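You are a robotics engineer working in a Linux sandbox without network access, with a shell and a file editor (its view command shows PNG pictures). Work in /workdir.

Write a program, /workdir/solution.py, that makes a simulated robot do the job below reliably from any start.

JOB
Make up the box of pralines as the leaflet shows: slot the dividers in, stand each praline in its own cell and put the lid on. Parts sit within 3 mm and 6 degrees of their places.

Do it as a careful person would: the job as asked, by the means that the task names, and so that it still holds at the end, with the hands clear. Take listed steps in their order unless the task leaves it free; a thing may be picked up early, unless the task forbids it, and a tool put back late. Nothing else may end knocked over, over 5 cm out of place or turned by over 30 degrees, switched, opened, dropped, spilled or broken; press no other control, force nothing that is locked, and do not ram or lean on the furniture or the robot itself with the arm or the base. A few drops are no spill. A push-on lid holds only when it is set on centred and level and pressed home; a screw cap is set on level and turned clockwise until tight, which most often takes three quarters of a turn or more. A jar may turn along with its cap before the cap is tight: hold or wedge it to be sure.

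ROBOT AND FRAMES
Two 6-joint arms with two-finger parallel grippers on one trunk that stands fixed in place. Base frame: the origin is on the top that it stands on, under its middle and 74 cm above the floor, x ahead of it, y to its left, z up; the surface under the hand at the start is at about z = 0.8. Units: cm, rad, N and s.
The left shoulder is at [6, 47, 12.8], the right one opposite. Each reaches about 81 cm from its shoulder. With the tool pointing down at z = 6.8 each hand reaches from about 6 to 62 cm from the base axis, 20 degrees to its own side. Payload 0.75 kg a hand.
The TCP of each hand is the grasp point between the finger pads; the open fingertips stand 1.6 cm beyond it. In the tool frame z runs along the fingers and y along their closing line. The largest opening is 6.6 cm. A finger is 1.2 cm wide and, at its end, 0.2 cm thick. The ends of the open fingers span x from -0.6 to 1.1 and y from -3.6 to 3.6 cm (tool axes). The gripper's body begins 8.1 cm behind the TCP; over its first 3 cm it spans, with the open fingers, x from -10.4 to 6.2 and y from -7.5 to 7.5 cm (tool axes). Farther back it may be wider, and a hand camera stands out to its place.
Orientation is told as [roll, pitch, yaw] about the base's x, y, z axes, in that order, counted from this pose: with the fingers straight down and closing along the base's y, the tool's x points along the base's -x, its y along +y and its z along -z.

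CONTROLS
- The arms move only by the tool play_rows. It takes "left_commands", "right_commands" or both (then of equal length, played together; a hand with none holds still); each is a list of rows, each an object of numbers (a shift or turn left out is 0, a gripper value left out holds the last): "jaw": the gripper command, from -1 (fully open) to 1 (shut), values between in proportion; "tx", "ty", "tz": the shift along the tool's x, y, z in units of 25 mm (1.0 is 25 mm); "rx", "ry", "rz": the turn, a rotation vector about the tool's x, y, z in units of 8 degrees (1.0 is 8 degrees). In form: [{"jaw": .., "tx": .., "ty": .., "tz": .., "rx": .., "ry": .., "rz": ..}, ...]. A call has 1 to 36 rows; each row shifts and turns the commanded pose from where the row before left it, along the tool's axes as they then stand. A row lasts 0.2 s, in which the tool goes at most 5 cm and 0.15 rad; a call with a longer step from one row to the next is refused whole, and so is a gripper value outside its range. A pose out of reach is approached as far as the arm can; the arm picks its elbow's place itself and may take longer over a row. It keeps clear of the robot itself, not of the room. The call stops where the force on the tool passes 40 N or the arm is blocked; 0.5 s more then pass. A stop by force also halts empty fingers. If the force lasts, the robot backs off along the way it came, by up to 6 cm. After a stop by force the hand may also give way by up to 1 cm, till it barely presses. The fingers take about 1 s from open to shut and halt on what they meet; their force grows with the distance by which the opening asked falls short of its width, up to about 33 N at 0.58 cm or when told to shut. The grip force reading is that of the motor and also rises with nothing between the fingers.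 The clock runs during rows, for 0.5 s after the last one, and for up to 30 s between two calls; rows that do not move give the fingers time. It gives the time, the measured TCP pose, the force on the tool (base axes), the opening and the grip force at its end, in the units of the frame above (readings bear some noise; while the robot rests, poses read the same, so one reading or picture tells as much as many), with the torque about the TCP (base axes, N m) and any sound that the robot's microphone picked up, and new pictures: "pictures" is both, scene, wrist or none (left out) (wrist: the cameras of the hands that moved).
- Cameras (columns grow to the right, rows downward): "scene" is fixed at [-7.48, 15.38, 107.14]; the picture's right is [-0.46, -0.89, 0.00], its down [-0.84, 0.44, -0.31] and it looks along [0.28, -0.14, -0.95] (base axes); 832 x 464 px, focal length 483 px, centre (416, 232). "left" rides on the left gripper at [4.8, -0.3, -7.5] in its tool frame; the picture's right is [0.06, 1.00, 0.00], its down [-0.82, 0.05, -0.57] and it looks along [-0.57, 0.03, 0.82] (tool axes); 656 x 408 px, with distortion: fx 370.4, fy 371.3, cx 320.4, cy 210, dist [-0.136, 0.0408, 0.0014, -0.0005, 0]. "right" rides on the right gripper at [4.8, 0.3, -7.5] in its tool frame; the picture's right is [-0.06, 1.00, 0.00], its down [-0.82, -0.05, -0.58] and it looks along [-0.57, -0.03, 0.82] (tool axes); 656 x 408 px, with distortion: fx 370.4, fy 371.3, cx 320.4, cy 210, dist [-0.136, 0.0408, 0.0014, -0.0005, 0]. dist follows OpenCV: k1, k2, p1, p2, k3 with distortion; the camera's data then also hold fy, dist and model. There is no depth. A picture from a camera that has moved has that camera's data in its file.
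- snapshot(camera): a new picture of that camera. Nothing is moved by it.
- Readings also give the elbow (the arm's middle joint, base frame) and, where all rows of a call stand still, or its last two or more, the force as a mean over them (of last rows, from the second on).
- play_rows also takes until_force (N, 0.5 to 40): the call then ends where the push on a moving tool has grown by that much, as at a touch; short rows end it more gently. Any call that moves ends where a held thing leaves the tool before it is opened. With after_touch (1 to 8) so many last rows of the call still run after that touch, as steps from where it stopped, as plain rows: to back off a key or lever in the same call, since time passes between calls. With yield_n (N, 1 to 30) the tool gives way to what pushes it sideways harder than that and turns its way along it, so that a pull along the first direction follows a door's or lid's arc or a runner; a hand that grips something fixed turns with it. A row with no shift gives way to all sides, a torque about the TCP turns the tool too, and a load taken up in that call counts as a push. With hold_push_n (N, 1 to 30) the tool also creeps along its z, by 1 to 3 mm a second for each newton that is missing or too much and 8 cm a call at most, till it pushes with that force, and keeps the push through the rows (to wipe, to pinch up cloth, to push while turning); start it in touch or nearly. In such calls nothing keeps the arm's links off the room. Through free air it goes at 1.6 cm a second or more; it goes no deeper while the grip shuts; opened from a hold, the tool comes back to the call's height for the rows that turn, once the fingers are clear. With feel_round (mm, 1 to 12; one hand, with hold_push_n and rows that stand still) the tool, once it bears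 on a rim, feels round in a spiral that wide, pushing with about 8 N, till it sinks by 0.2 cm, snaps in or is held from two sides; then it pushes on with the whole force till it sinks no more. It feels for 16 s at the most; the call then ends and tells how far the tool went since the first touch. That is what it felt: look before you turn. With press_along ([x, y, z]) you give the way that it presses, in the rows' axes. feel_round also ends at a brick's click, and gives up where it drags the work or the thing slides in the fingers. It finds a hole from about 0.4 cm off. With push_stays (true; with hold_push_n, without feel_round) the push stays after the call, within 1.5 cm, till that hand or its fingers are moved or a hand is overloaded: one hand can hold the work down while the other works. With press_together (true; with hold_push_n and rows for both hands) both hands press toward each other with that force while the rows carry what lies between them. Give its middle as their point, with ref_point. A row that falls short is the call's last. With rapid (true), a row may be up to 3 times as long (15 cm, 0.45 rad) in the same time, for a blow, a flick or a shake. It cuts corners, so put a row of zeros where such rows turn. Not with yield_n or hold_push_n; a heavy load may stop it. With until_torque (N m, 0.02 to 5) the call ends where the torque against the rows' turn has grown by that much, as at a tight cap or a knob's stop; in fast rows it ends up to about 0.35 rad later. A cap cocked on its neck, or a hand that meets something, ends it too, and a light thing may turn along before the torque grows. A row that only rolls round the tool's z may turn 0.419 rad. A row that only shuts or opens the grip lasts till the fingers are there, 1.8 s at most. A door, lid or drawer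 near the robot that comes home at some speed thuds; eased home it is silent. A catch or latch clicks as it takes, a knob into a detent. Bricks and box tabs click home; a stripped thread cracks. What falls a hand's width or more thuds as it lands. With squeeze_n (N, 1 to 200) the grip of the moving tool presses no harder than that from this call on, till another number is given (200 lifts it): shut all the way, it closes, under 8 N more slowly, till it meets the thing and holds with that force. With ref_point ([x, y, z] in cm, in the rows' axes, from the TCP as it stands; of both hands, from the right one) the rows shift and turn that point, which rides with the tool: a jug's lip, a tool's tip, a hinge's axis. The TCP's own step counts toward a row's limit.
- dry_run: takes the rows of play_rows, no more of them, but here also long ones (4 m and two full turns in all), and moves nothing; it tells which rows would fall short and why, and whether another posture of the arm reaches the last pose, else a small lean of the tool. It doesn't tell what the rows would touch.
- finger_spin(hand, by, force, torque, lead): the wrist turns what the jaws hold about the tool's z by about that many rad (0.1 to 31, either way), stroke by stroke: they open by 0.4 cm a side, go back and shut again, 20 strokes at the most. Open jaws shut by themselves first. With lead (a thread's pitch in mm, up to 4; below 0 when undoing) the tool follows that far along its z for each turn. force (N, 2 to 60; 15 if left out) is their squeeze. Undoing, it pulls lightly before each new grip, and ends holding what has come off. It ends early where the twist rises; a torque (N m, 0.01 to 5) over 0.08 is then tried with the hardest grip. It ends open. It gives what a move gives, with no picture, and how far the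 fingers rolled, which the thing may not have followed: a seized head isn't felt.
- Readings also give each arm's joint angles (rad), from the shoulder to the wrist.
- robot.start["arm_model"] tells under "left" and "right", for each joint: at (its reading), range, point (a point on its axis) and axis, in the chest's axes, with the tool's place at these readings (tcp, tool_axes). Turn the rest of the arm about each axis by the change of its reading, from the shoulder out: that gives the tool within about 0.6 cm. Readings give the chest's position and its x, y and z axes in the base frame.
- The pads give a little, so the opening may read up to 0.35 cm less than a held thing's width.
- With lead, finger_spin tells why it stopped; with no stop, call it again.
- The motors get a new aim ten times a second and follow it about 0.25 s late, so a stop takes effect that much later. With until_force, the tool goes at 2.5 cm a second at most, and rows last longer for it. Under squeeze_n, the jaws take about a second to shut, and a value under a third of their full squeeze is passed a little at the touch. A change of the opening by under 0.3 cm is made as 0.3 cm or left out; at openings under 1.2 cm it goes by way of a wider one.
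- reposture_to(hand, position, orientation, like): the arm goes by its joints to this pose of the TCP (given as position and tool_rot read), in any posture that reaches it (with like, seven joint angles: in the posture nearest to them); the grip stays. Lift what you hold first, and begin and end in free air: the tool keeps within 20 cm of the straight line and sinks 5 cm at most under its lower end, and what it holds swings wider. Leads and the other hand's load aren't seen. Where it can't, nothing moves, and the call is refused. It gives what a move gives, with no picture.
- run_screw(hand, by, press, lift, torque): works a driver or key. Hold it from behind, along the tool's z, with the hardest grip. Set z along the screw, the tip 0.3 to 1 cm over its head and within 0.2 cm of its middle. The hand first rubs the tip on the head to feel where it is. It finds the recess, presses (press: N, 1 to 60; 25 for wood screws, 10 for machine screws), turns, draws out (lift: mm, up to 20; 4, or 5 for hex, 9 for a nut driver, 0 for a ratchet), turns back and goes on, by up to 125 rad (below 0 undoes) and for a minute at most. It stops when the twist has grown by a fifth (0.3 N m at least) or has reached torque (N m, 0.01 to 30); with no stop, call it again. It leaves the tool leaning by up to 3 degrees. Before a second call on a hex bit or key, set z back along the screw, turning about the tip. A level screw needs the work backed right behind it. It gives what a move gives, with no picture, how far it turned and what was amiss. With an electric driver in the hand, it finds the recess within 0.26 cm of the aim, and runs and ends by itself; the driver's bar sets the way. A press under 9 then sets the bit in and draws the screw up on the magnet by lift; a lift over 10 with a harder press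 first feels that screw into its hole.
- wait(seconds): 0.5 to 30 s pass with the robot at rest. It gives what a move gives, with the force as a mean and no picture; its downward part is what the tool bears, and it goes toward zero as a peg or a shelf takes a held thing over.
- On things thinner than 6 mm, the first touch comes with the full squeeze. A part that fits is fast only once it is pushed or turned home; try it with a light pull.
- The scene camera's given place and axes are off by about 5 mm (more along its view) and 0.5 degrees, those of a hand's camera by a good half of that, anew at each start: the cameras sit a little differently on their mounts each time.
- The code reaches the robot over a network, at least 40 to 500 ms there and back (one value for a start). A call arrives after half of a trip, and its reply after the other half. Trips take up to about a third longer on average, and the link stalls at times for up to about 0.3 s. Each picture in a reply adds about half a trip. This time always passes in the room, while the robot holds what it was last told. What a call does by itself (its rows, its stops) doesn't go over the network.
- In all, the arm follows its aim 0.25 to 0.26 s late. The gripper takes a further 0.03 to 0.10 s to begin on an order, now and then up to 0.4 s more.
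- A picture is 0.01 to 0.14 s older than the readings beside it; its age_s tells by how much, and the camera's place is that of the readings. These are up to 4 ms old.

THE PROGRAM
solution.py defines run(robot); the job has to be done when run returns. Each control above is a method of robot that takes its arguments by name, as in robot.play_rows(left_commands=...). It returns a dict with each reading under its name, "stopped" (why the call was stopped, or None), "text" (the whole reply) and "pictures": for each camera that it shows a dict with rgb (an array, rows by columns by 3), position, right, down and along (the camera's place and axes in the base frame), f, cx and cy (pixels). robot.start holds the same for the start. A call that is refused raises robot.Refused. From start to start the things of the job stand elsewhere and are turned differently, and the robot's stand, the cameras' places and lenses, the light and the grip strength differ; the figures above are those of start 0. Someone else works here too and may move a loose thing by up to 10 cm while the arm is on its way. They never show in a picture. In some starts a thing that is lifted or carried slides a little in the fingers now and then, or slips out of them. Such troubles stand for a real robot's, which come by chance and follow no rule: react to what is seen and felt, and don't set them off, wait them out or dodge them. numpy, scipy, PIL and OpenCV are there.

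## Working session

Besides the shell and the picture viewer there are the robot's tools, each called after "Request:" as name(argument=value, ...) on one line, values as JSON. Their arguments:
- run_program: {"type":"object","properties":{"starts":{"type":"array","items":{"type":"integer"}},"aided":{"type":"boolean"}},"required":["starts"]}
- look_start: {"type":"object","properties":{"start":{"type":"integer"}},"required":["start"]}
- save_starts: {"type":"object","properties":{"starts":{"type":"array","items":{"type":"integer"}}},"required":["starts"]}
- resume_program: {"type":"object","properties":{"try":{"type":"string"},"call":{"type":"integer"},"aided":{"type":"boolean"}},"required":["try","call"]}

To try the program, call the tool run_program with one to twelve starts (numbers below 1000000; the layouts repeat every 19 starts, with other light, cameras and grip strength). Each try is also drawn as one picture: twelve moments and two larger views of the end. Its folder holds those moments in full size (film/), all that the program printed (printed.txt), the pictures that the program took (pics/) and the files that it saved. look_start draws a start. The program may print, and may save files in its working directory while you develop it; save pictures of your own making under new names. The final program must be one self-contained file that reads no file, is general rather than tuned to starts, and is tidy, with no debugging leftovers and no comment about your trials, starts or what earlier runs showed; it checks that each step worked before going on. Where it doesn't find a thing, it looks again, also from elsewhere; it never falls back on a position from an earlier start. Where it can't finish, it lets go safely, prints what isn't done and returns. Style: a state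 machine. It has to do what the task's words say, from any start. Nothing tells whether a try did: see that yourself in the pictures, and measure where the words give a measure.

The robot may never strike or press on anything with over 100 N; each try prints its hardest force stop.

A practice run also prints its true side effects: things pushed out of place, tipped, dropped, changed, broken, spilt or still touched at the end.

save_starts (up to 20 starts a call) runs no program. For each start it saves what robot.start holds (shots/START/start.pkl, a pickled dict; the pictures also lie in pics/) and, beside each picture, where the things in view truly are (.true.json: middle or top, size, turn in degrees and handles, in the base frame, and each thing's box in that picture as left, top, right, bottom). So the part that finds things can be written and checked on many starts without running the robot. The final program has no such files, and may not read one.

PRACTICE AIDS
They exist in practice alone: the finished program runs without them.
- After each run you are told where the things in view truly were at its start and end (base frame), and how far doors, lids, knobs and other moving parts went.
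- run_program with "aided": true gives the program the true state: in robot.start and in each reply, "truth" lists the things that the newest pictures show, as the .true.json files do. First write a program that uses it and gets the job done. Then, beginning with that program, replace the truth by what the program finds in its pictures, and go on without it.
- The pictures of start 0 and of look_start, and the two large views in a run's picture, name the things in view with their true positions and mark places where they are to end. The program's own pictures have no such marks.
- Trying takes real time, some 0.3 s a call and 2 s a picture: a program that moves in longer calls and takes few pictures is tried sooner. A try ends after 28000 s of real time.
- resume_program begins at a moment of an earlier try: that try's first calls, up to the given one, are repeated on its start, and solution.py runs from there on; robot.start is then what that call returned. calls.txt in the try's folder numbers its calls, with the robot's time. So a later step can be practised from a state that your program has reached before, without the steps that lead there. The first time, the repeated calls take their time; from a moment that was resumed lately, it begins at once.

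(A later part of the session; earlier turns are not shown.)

Request:
run_program(starts=[96,98,101,99,100,97,106,113,109,105], aided=true)

```text
start 96: the program ran to its end; ended at 1839 s after 771 calls; force stops 0; side effects: none; picture: runs/020_start96/film.png
truly, at the start (base frame, cm): long divider middle [10.9, 26.0, 1.7], turned -90.0 degrees; long divider middle [13.7, 26.0, 1.7], turned -90.0 degrees; short divider middle [16.5, 26.0, 1.7], turned -90.0 degrees; short divider middle [19.3, 26.0, 1.7], turned -90.0 degrees; short divider middle [22.1, 26.0, 1.7], turned -90.0 degrees; dark praline middle [36.3, -1.3, 1.2], turned -9.0 degrees; dark praline middle [6.1, -9.8, 1.2], turned 120.0 degrees; dark praline middle [24.8, -22.0, 2.6], turned 162.0 degrees; dark praline middle [35.2, -40.3, 1.2], turned -82.0 degrees; cherry praline middle [17.0, -34.1, 2.7], turned -167.0 degrees; cherry praline middle [39.0, -7.0, 1.3], turned -176.0 degrees; cherry praline middle [9.2, -28.2, 1.3], turned -84.0 degrees; cherry praline middle [33.6, -17.7, 1.3], turned 120.0 degrees; pistachio praline middle [39.1, -23.4, 1.2], turned 131.0 degrees; pistachio praline middle [6.8, -16.7, 1.2], turned 10.0 degrees; layered praline middle [1.8, -23.1, 1.2], turned -84.0 degrees
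truly, at the end (base frame, cm): long divider middle [23.0, -0.1, 2.1], turned -90.0 degrees; long divider middle [18.9, -0.1, 2.1], turned -90.0 degrees; short divider middle [21.0, -4.1, 2.1], turned 0.0 degrees; short divider middle [20.9, -0.1, 2.1], turned 0.0 degrees; short divider middle [20.9, 3.9, 2.1], turned 0.0 degrees; dark praline middle [24.9, -6.0, 2.4], turned -27.0 degrees; dark praline middle [16.9, 5.9, 2.4], turned 149.0 degrees; dark praline middle [20.9, -2.1, 2.4], turned 150.0 degrees; dark praline middle [21.1, 2.0, 2.4], turned -60.0 degrees; cherry praline middle [20.9, 5.9, 2.5], turned -155.0 degrees; cherry praline middle [20.9, -6.1, 2.5], turned 110.0 degrees; cherry praline middle [16.9, -6.2, 2.5], turned -38.0 degrees; cherry praline middle [24.9, 5.8, 2.5], turned 156.0 degrees; pistachio praline middle [25.0, -2.1, 2.4], turned 158.0 degrees; pistachio praline middle [16.9, 2.0, 2.4], turned -149.0 degrees; layered praline middle [24.8, 2.0, 2.4], turned -90.0 degrees

start 98: the program ran to its end; ended at 1533 s after 613 calls; force stops 0; side effects: none; picture: runs/020_start98/film.png
truly, at the start (base frame, cm): long divider middle [20.9, 36.0, 1.7], turned -90.0 degrees; long divider middle [23.7, 36.0, 1.7], turned -90.0 degrees; short divider middle [26.5, 36.0, 1.7], turned -90.0 degrees; short divider middle [29.3, 36.0, 1.7], turned -90.0 degrees; short divider middle [32.1, 36.0, 1.7], turned -90.0 degrees; dark praline middle [18.4, -32.8, 1.2], turned 53.0 degrees; dark praline middle [25.8, -16.4, 2.6], turned 127.0 degrees; dark praline middle [12.0, -15.6, 1.2], turned 64.0 degrees; dark praline middle [49.0, -9.1, 1.2], turned 111.0 degrees; cherry praline middle [47.6, -2.4, 1.3], turned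 109.0 degrees; cherry praline middle [32.1, -3.9, 1.3], turned -52.0 degrees; cherry praline middle [42.5, -7.6, 1.5], turned -132.0 degrees; cherry praline middle [31.0, -26.0, 2.7], turned -56.0 degrees; pistachio praline middle [41.6, 14.6, 1.2], turned -95.0 degrees; pistachio praline middle [18.5, -27.1, 1.2], turned -56.0 degrees; layered praline middle [18.9, 2.7, 1.2], turned -28.0 degrees
truly, at the end (base frame, cm): long divider middle [32.9, 9.9, 2.1], turned -90.0 degrees; long divider middle [28.9, 9.9, 2.1], turned -90.0 degrees; short divider middle [30.9, 5.9, 2.1], turned 0.0 degrees; short divider middle [30.9, 9.9, 2.1], turned 0.0 degrees; short divider middle [30.9, 14.0, 2.1], turned 0.0 degrees; dark praline middle [35.0, 3.8, 2.4], turned 54.0 degrees; dark praline middle [30.9, 7.9, 2.4], turned 119.0 degrees; dark praline middle [27.0, 15.9, 2.4], turned 99.0 degrees; dark praline middle [30.9, 11.9, 2.4], turned 135.0 degrees; cherry praline middle [30.9, 3.8, 2.5], turned 111.0 degrees; cherry praline middle [35.1, 16.0, 2.5], turned -21.0 degrees; cherry praline middle [30.8, 16.0, 2.5], turned -9.0 degrees; cherry praline middle [26.9, 3.9, 2.5], turned -57.0 degrees; pistachio praline middle [27.0, 11.9, 2.4], turned -125.0 degrees; pistachio praline middle [35.0, 8.0, 2.4], turned -26.0 degrees; layered praline middle [35.0, 11.9, 2.4], turned 0.0 degrees

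start 101: the program ran to its end; ended at 2359 s after 969 calls; force stops 0; side effects: none; picture: runs/020_start101/film.png
truly, at the start (base frame, cm): long divider middle [10.9, 26.0, 1.7], turned -90.0 degrees; long divider middle [13.7, 26.0, 1.7], turned -90.0 degrees; short divider middle [16.5, 26.0, 1.7], turned -90.0 degrees; short divider middle [19.3, 26.0, 1.7], turned -90.0 degrees; short divider middle [22.1, 26.0, 1.7], turned -90.0 degrees; dark praline middle [35.9, 2.3, 1.2], turned -173.0 degrees; dark praline middle [2.4, -22.4, 1.2], turned 40.0 degrees; dark praline middle [7.4, -10.9, 1.2], turned -153.0 degrees; dark praline middle [17.4, -15.1, 1.4], turned 0.0 degrees; cherry praline middle [24.3, -47.8, 1.3], turned 55.0 degrees; cherry praline middle [32.4, -40.7, 1.3], turned -16.0 degrees; cherry praline middle [39.3, -21.3, 1.3], turned 105.0 degrees; cherry praline middle [25.4, -28.9, 2.7], turned 44.0 degrees; pistachio praline middle [30.3, -13.8, 1.2], turned 119.0 degrees; pistachio praline middle [33.3, -25.8, 1.4], turned 90.0 degrees; layered praline middle [17.9, -31.1, 2.6], turned 165.0 degrees
truly, at the end (base frame, cm): long divider middle [23.0, 0.0, 2.1], turned -90.0 degrees; long divider middle [19.1, 0.0, 2.1], turned -90.0 degrees; short divider middle [21.1, -4.0, 2.1], turned 0.0 degrees; short divider middle [21.1, 0.0, 2.1], turned 0.0 degrees; short divider middle [21.1, 4.0, 2.1], turned 0.0 degrees; dark praline middle [17.1, 5.9, 2.4], turned -147.0 degrees; dark praline middle [25.1, -5.8, 2.4], turned -7.0 degrees; dark praline middle [21.1, -1.9, 2.4], turned -123.0 degrees; dark praline middle [21.1, 2.0, 3.6], turned -93.0 degrees; cherry praline middle [17.0, -5.9, 2.5],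 turned 100.0 degrees; cherry praline middle [32.4, -40.7, 1.3], turned -16.0 degrees; cherry praline middle [24.6, 6.7, 2.5], turned 134.0 degrees; cherry praline middle [21.1, -5.9, 2.5], turned 45.0 degrees; pistachio praline middle [30.3, -13.8, 1.2], turned 119.0 degrees; pistachio praline middle [33.3, -25.8, 1.4], turned 90.0 degrees; layered praline middle [17.9, -31.1, 2.6], turned 165.0 degrees

start 99: the program ran to its end; ended at 1383 s after 584 calls; force stops 0; side effects: none; picture: runs/020_start99/film.png
truly, at the start (base frame, cm): long divider middle [15.9, 31.0, 1.7], turned -90.0 degrees; long divider middle [18.7, 31.0, 1.7], turned -90.0 degrees; short divider middle [21.5, 31.0, 1.7], turned -90.0 degrees; short divider middle [24.3, 31.0, 1.7], turned -90.0 degrees; short divider middle [27.1, 31.0, 1.7], turned -90.0 degrees; dark praline middle [7.9, 9.6, 1.2], turned -117.0 degrees; dark praline middle [29.0, -15.0, 2.6], turned 153.0 degrees; dark praline middle [6.1, -11.7, 1.2], turned -50.0 degrees; dark praline middle [21.9, -18.4, 2.6], turned 150.0 degrees; cherry praline middle [43.8, -25.0, 1.3], turned -77.0 degrees; cherry praline middle [38.2, 3.3, 1.3], turned 161.0 degrees; cherry praline middle [23.9, -41.5, 1.3], turned 25.0 degrees; cherry praline middle [9.5, -18.7, 1.3], turned -147.0 degrees; pistachio praline middle [13.4, 2.9, 1.2], turned 33.0 degrees; pistachio praline middle [37.4, 10.0, 1.2], turned -142.0 degrees; layered praline middle [27.7, -9.1, 1.2], turned 113.0 degrees
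truly, at the end (base frame, cm): long divider middle [28.0, 5.1, 2.1], turned -90.0 degrees; long divider middle [24.0, 5.1, 2.1], turned -90.0 degrees; short divider middle [26.0, 1.1, 2.1], turned 0.0 degrees; short divider middle [26.0, 5.1, 2.1], turned 0.0 degrees; short divider middle [26.0, 9.1, 2.1], turned 0.0 degrees; dark praline middle [22.0, 11.1, 2.4], turned -118.0 degrees; dark praline middle [30.0, -0.9, 2.4], turned 137.0 degrees; dark praline middle [25.9, 3.1, 2.4], turned -36.0 degrees; dark praline middle [26.0, 7.2, 2.4], turned 127.0 degrees; cherry praline middle [26.0, -0.9, 2.5], turned -61.0 degrees; cherry praline middle [29.9, 11.0, 2.5], turned 161.0 degrees; cherry praline middle [21.9, -0.9, 2.5], turned 56.0 degrees; cherry praline middle [26.1, 11.1, 2.5], turned 169.0 degrees; pistachio praline middle [29.9, 3.2, 2.4], turned -11.0 degrees; pistachio praline middle [22.0, 7.1, 2.4], turned -155.0 degrees; layered praline middle [21.9, 3.2, 2.4], turned 180.0 degrees

start 100: the program ran to its end; ended at 1315 s after 651 calls; force stops 0; side effects: none; picture: runs/020_start100/film.png
truly, at the start (base frame, cm): long divider middle [20.9, 21.0, 1.7], turned -90.0 degrees; long divider middle [23.7, 21.0, 1.7], turned -90.0 degrees; short divider middle [26.5, 21.0, 1.7], turned -90.0 degrees; short divider middle [29.3, 21.0, 1.7], turned -90.0 degrees; short divider middle [32.1, 21.0, 1.7], turned -90.0 degrees; dark praline middle [33.0, -33.9, 2.6], turned 144.0 degrees; dark praline middle [49.4, -21.5, 1.2], turned 129.0 degrees; dark praline middle [38.7, -50.4, 1.2], turned -10.0 degrees; dark praline middle [43.7, -24.3, 1.2], turned 51.0 degrees; cherry praline middle [45.7, -43.5, 1.3], turned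 -121.0 degrees; cherry praline middle [26.3, -49.3, 1.3], turned 65.0 degrees; cherry praline middle [26.7, -28.8, 2.7], turned 169.0 degrees; cherry praline middle [34.1, -26.1, 2.7], turned 69.0 degrees; pistachio praline middle [18.1, -28.9, 1.2], turned -99.0 degrees; pistachio praline middle [50.3, -10.5, 1.2], turned 175.0 degrees; layered praline middle [32.7, -52.0, 1.2], turned 80.0 degrees
truly, at the end (base frame, cm): long divider middle [33.0, -5.0, 2.1], turned -90.0 degrees; long divider middle [29.0, -5.0, 2.1], turned -90.0 degrees; short divider middle [31.0, -9.0, 2.1], turned 0.0 degrees; short divider middle [31.0, -4.9, 2.1], turned 0.0 degrees; short divider middle [31.0, -0.9, 2.1], turned 0.0 degrees; dark praline middle [35.1, -11.0, 2.4], turned 155.0 degrees; dark praline middle [27.0, 1.1, 2.4], turned 172.0 degrees; dark praline middle [31.1, -2.8, 2.4], turned 46.0 degrees; dark praline middle [31.1, -6.9, 2.4], turned 84.0 degrees; cherry praline middle [31.0, 1.0, 2.5], turned -74.0 degrees; cherry praline middle [35.0, 1.1, 2.5], turned 172.0 degrees; cherry praline middle [27.0, -10.9, 2.5], turned 169.0 degrees; cherry praline middle [30.9, -10.9, 2.5], turned 87.0 degrees; pistachio praline middle [35.0, -6.8, 2.4], turned -82.0 degrees; pistachio praline middle [27.1, -2.8, 2.4], turned -141.0 degrees; layered praline middle [35.1, -2.8, 2.4], turned 180.0 degrees

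start 97: the program ran to its end; ended at 1476 s after 635 calls; force stops 0; side effects: none; picture: runs/020_start97/film.png
truly, at the start (base frame, cm): long divider middle [20.9, 36.0, 1.7], turned -90.0 degrees; long divider middle [23.7, 36.0, 1.7], turned -90.0 degrees; short divider middle [26.5, 36.0, 1.7], turned -90.0 degrees; short divider middle [29.3, 36.0, 1.7], turned -90.0 degrees; short divider middle [32.1, 36.0, 1.7], turned -90.0 degrees; dark praline middle [49.1, 1.4, 1.2], turned -140.0 degrees; dark praline middle [42.7, -35.0, 1.2], turned 162.0 degrees; dark praline middle [43.4, -9.4, 1.2], turned 29.0 degrees; dark praline middle [35.5, -26.6, 2.6], turned 141.0 degrees; cherry praline middle [35.4, -14.7, 2.7], turned 142.0 degrees; cherry praline middle [19.2, -9.7, 1.3], turned -171.0 degrees; cherry praline middle [12.3, -5.3, 1.3], turned 55.0 degrees; cherry praline middle [12.5, -17.6, 1.3], turned -17.0 degrees; pistachio praline middle [32.0, -6.8, 2.6], turned 147.0 degrees; pistachio praline middle [18.9, -21.5, 1.2], turned 102.0 degrees; layered praline middle [43.9, -2.4, 1.2], turned 8.0 degrees
truly, at the end (base frame, cm): long divider middle [33.1, 10.0, 2.1], turned -90.0 degrees; long divider middle [29.0, 10.0, 2.1], turned -90.0 degrees; short divider middle [31.0, 6.1, 2.1], turned 0.0 degrees; short divider middle [31.0, 10.0, 2.1], turned 0.0 degrees; short divider middle [31.0, 14.1, 2.1], turned 0.0 degrees; dark praline middle [27.0, 16.0, 2.4], turned -153.0 degrees; dark praline middle [31.1, 12.0, 2.4], turned -167.0 degrees; dark praline middle [31.0, 8.0, 2.4], turned 75.0 degrees; dark praline middle [35.2, 4.1, 2.4], turned 152.0 degrees; cherry praline middle [27.1, 4.0, 2.5], turned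 142.0 degrees; cherry praline middle [31.0, 4.0, 2.5], turned -123.0 degrees; cherry praline middle [35.1, 16.2, 2.5], turned 113.0 degrees; cherry praline middle [31.0, 16.1, 2.5], turned 31.0 degrees; pistachio praline middle [27.0, 12.0, 2.4], turned 169.0 degrees; pistachio praline middle [35.0, 8.1, 2.4], turned 135.0 degrees; layered praline middle [35.0, 11.9, 2.4], turned 0.0 degrees

start 106: the program ran to its end; ended at 2480 s after 1009 calls; force stops 0; side effects: none; picture: runs/020_start106/film.png
truly, at the start (base frame, cm): long divider middle [20.9, 36.0, 1.7], turned -90.0 degrees; long divider middle [23.7, 36.0, 1.7], turned -90.0 degrees; short divider middle [26.5, 36.0, 1.7], turned -90.0 degrees; short divider middle [29.3, 36.0, 1.7], turned -90.0 degrees; short divider middle [32.1, 36.0, 1.7], turned -90.0 degrees; dark praline middle [43.1, 6.2, 1.2], turned -36.0 degrees; dark praline middle [29.1, -10.0, 2.6], turned -3.0 degrees; dark praline middle [13.9, -23.1, 1.2], turned -167.0 degrees; dark praline middle [30.2, -23.2, 2.6], turned 36.0 degrees; cherry praline middle [49.7, 3.9, 1.3], turned 18.0 degrees; cherry praline middle [31.5, -36.2, 1.3], turned -45.0 degrees; cherry praline middle [47.0, -21.4, 1.4], turned -18.0 degrees; cherry praline middle [45.9, -32.3, 1.3], turned -178.0 degrees; pistachio praline middle [42.1, 21.9, 1.2], turned -12.0 degrees; pistachio praline middle [37.9, -2.4, 1.2], turned 14.0 degrees; layered praline middle [47.1, -11.3, 1.2], turned -17.0 degrees
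truly, at the end (base frame, cm): long divider middle [33.0, 10.0, 2.1], turned -89.0 degrees; long divider middle [29.0, 9.9, 2.1], turned -89.0 degrees; short divider middle [31.0, 6.0, 2.1], turned 1.0 degrees; short divider middle [31.0, 10.0, 2.1], turned 1.0 degrees; short divider middle [30.9, 14.0, 2.1], turned 1.0 degrees; dark praline middle [26.5, 15.9, 2.4], turned -64.0 degrees; dark praline middle [30.8, 11.9, 2.4], turned 33.0 degrees; dark praline middle [30.8, 8.0, 2.4], turned 167.0 degrees; dark praline middle [35.1, 4.1, 2.4], turned 31.0 degrees; cherry praline middle [49.7, 3.9, 1.3], turned 18.0 degrees; cherry praline middle [31.0, 3.9, 2.5], turned -29.0 degrees; cherry praline middle [35.2, 15.9, 2.7], turned 26.0 degrees; cherry praline middle [27.1, 3.9, 2.5], turned -155.0 degrees; pistachio praline middle [42.1, 21.9, 1.2], turned -12.0 degrees; pistachio praline middle [37.9, -2.4, 1.2], turned 14.0 degrees; layered praline middle [47.1, -11.3, 1.2], turned -17.0 degrees

start 113: the program ran to its end; ended at 1928 s after 868 calls; force stops 0; side effects: none; picture: runs/020_start113/film.png
truly, at the start (base frame, cm): long divider middle [20.9, 36.0, 1.7], turned -90.0 degrees; long divider middle [23.7, 36.0, 1.7], turned -90.0 degrees; short divider middle [26.5, 36.0, 1.7], turned -90.0 degrees; short divider middle [29.3, 36.0, 1.7], turned -90.0 degrees; short divider middle [32.1, 36.0, 1.7], turned -90.0 degrees; dark praline middle [44.5, -15.1, 1.2], turned 1.0 degrees; dark praline middle [47.5, -15.6, 1.2], turned -23.0 degrees; dark praline middle [42.8, -0.9, 1.2], turned 5.0 degrees; cherry praline middle [47.2, -25.0, 1.3], turned -51.0 degrees; cherry praline middle [44.3, -34.7, 1.3], turned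 86.0 degrees; cherry praline middle [17.0, -4.4, 1.3], turned 168.0 degrees; cherry praline middle [19.7, 4.5, 1.3], turned -172.0 degrees; pistachio praline middle [17.5, 18.2, 1.2], turned 170.0 degrees; layered praline middle [29.9, -24.7, 2.6], turned 162.0 degrees; layered praline middle [36.1, -14.0, 2.6], turned 18.0 degrees; clear box lid middle [51.6, 45.1, 2.7], turned -31.0 degrees
truly, at the end (base frame, cm): long divider middle [33.0, 10.0, 2.1], turned -90.0 degrees; long divider middle [29.0, 10.0, 2.1], turned -90.0 degrees; short divider middle [31.0, 6.0, 2.1], turned 0.0 degrees; short divider middle [31.0, 10.0, 2.1], turned 0.0 degrees; short divider middle [31.0, 14.0, 2.1], turned 0.0 degrees; dark praline middle [27.0, 16.0, 2.4], turned -180.0 degrees; dark praline middle [31.0, 8.0, 2.4], turned 119.0 degrees; dark praline middle [31.0, 12.0, 2.4], turned -8.0 degrees; dark praline middle [35.1, 4.0, 2.4], turned 31.0 degrees; cherry praline middle [31.2, 3.9, 2.5], turned -36.0 degrees; cherry praline middle [26.9, 3.9, 2.5], turned 118.0 degrees; cherry praline middle [35.1, 16.0, 2.5], turned 177.0 degrees; cherry praline middle [31.0, 16.0, 2.5], turned 156.0 degrees; pistachio praline middle [27.0, 12.0, 2.4], turned -167.0 degrees; pistachio praline middle [35.1, 8.1, 2.4], turned -165.0 degrees; layered praline middle [34.9, 12.0, 2.4], turned -180.0 degrees

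start 109: the program ran to its end; ended at 1744 s after 768 calls; force stops 0; side effects: none; picture: runs/020_start109/film.png
truly, at the start (base frame, cm): long divider middle [20.9, 36.0, 1.7], turned -90.0 degrees; long divider middle [23.7, 36.0, 1.7], turned -90.0 degrees; short divider middle [26.5, 36.0, 1.7], turned -90.0 degrees; short divider middle [29.3, 36.0, 1.7], turned -90.0 degrees; short divider middle [32.1, 36.0, 1.7], turned -90.0 degrees; dark praline middle [19.1, -29.1, 1.2], turned 28.0 degrees; dark praline middle [49.1, -8.7, 1.2], turned 131.0 degrees; dark praline middle [46.5, -23.6, 1.2], turned 32.0 degrees; dark praline middle [32.9, -25.2, 2.6], turned -127.0 degrees; cherry praline middle [46.8, -28.6, 1.3], turned -109.0 degrees; cherry praline middle [34.9, -12.1, 2.7], turned 173.0 degrees; cherry praline middle [16.5, -1.5, 1.3], turned 69.0 degrees; cherry praline middle [16.0, -21.9, 1.3], turned -116.0 degrees; pistachio praline middle [49.1, 6.0, 1.2], turned 54.0 degrees; pistachio praline middle [29.1, -35.2, 1.2], turned -25.0 degrees; layered praline middle [27.4, -17.4, 2.6], turned 33.0 degrees
truly, at the end (base frame, cm): long divider middle [33.0, 9.9, 2.1], turned -90.0 degrees; long divider middle [29.0, 9.9, 2.1], turned -90.0 degrees; short divider middle [31.0, 6.0, 2.1], turned 0.0 degrees; short divider middle [31.0, 9.9, 2.1], turned 0.0 degrees; short divider middle [31.0, 13.9, 2.1], turned 0.0 degrees; dark praline middle [31.0, 7.9, 2.4], turned 60.0 degrees; dark praline middle [31.2, 11.9, 2.4], turned 149.0 degrees; dark praline middle [35.1, 3.9, 2.4], turned 29.0 degrees; dark praline middle [27.0, 15.8, 2.4], turned -97.0 degrees; cherry praline middle [31.0, 16.0, 2.5], turned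 4.0 degrees; cherry praline middle [30.9, 3.9, 2.5], turned 175.0 degrees; cherry praline middle [35.0, 16.0, 2.5], turned 99.0 degrees; cherry praline middle [26.9, 3.7, 2.5], turned -153.0 degrees; pistachio praline middle [27.0, 11.9, 2.4], turned 5.0 degrees; pistachio praline middle [35.0, 8.0, 2.4], turned -12.0 degrees; layered praline middle [35.0, 11.8, 2.4], turned 90.0 degrees

start 105: the program ran to its end; ended at 1474 s after 675 calls; force stops 0; side effects: none; picture: runs/020_start105/film.png
truly, at the start (base frame, cm): long divider middle [20.9, 36.0, 1.7], turned -90.0 degrees; long divider middle [23.7, 36.0, 1.7], turned -90.0 degrees; short divider middle [26.5, 36.0, 1.7], turned -90.0 degrees; short divider middle [29.3, 36.0, 1.7], turned -90.0 degrees; short divider middle [32.1, 36.0, 1.7], turned -90.0 degrees; dark praline middle [48.8, 7.1, 1.2], turned -112.0 degrees; dark praline middle [48.2, -2.9, 1.2], turned -10.0 degrees; dark praline middle [32.4, -16.2, 2.6], turned -61.0 degrees; cherry praline middle [43.2, 20.8, 1.3], turned -29.0 degrees; cherry praline middle [16.1, -3.6, 1.3], turned 146.0 degrees; cherry praline middle [14.6, -18.9, 1.3], turned 93.0 degrees; cherry praline middle [33.0, -36.7, 1.3], turned -11.0 degrees; pistachio praline middle [35.9, -24.0, 2.6], turned -42.0 degrees; pistachio praline middle [18.4, -33.8, 1.2], turned 27.0 degrees; layered praline middle [19.1, -16.4, 1.2], turned -48.0 degrees; layered praline middle [29.9, -8.8, 2.6], turned 108.0 degrees
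truly, at the end (base frame, cm): long divider middle [32.9, 10.0, 2.1], turned -90.0 degrees; long divider middle [28.9, 10.1, 2.1], turned -90.0 degrees; short divider middle [30.9, 6.1, 2.1], turned 0.0 degrees; short divider middle [30.9, 10.0, 2.1], turned 0.0 degrees; short divider middle [31.0, 14.0, 2.1], turned 0.0 degrees; dark praline middle [31.0, 12.0, 2.4], turned -87.0 degrees; dark praline middle [27.1, 16.0, 2.4], turned -159.0 degrees; dark praline middle [30.9, 8.0, 2.4], turned -5.0 degrees; dark praline middle [35.0, 4.0, 2.4], turned -60.0 degrees; cherry praline middle [31.0, 16.0, 2.5], turned -44.0 degrees; cherry praline middle [34.9, 16.0, 2.5], turned 176.0 degrees; cherry praline middle [31.0, 4.0, 2.5], turned 60.0 degrees; cherry praline middle [26.8, 4.0, 2.5], turned 21.0 degrees; pistachio praline middle [35.1, 8.1, 2.4], turned -31.0 degrees; pistachio praline middle [27.1, 12.1, 2.4], turned 83.0 degrees; layered praline middle [35.0, 11.9, 2.4], turned 0.0 degrees
```

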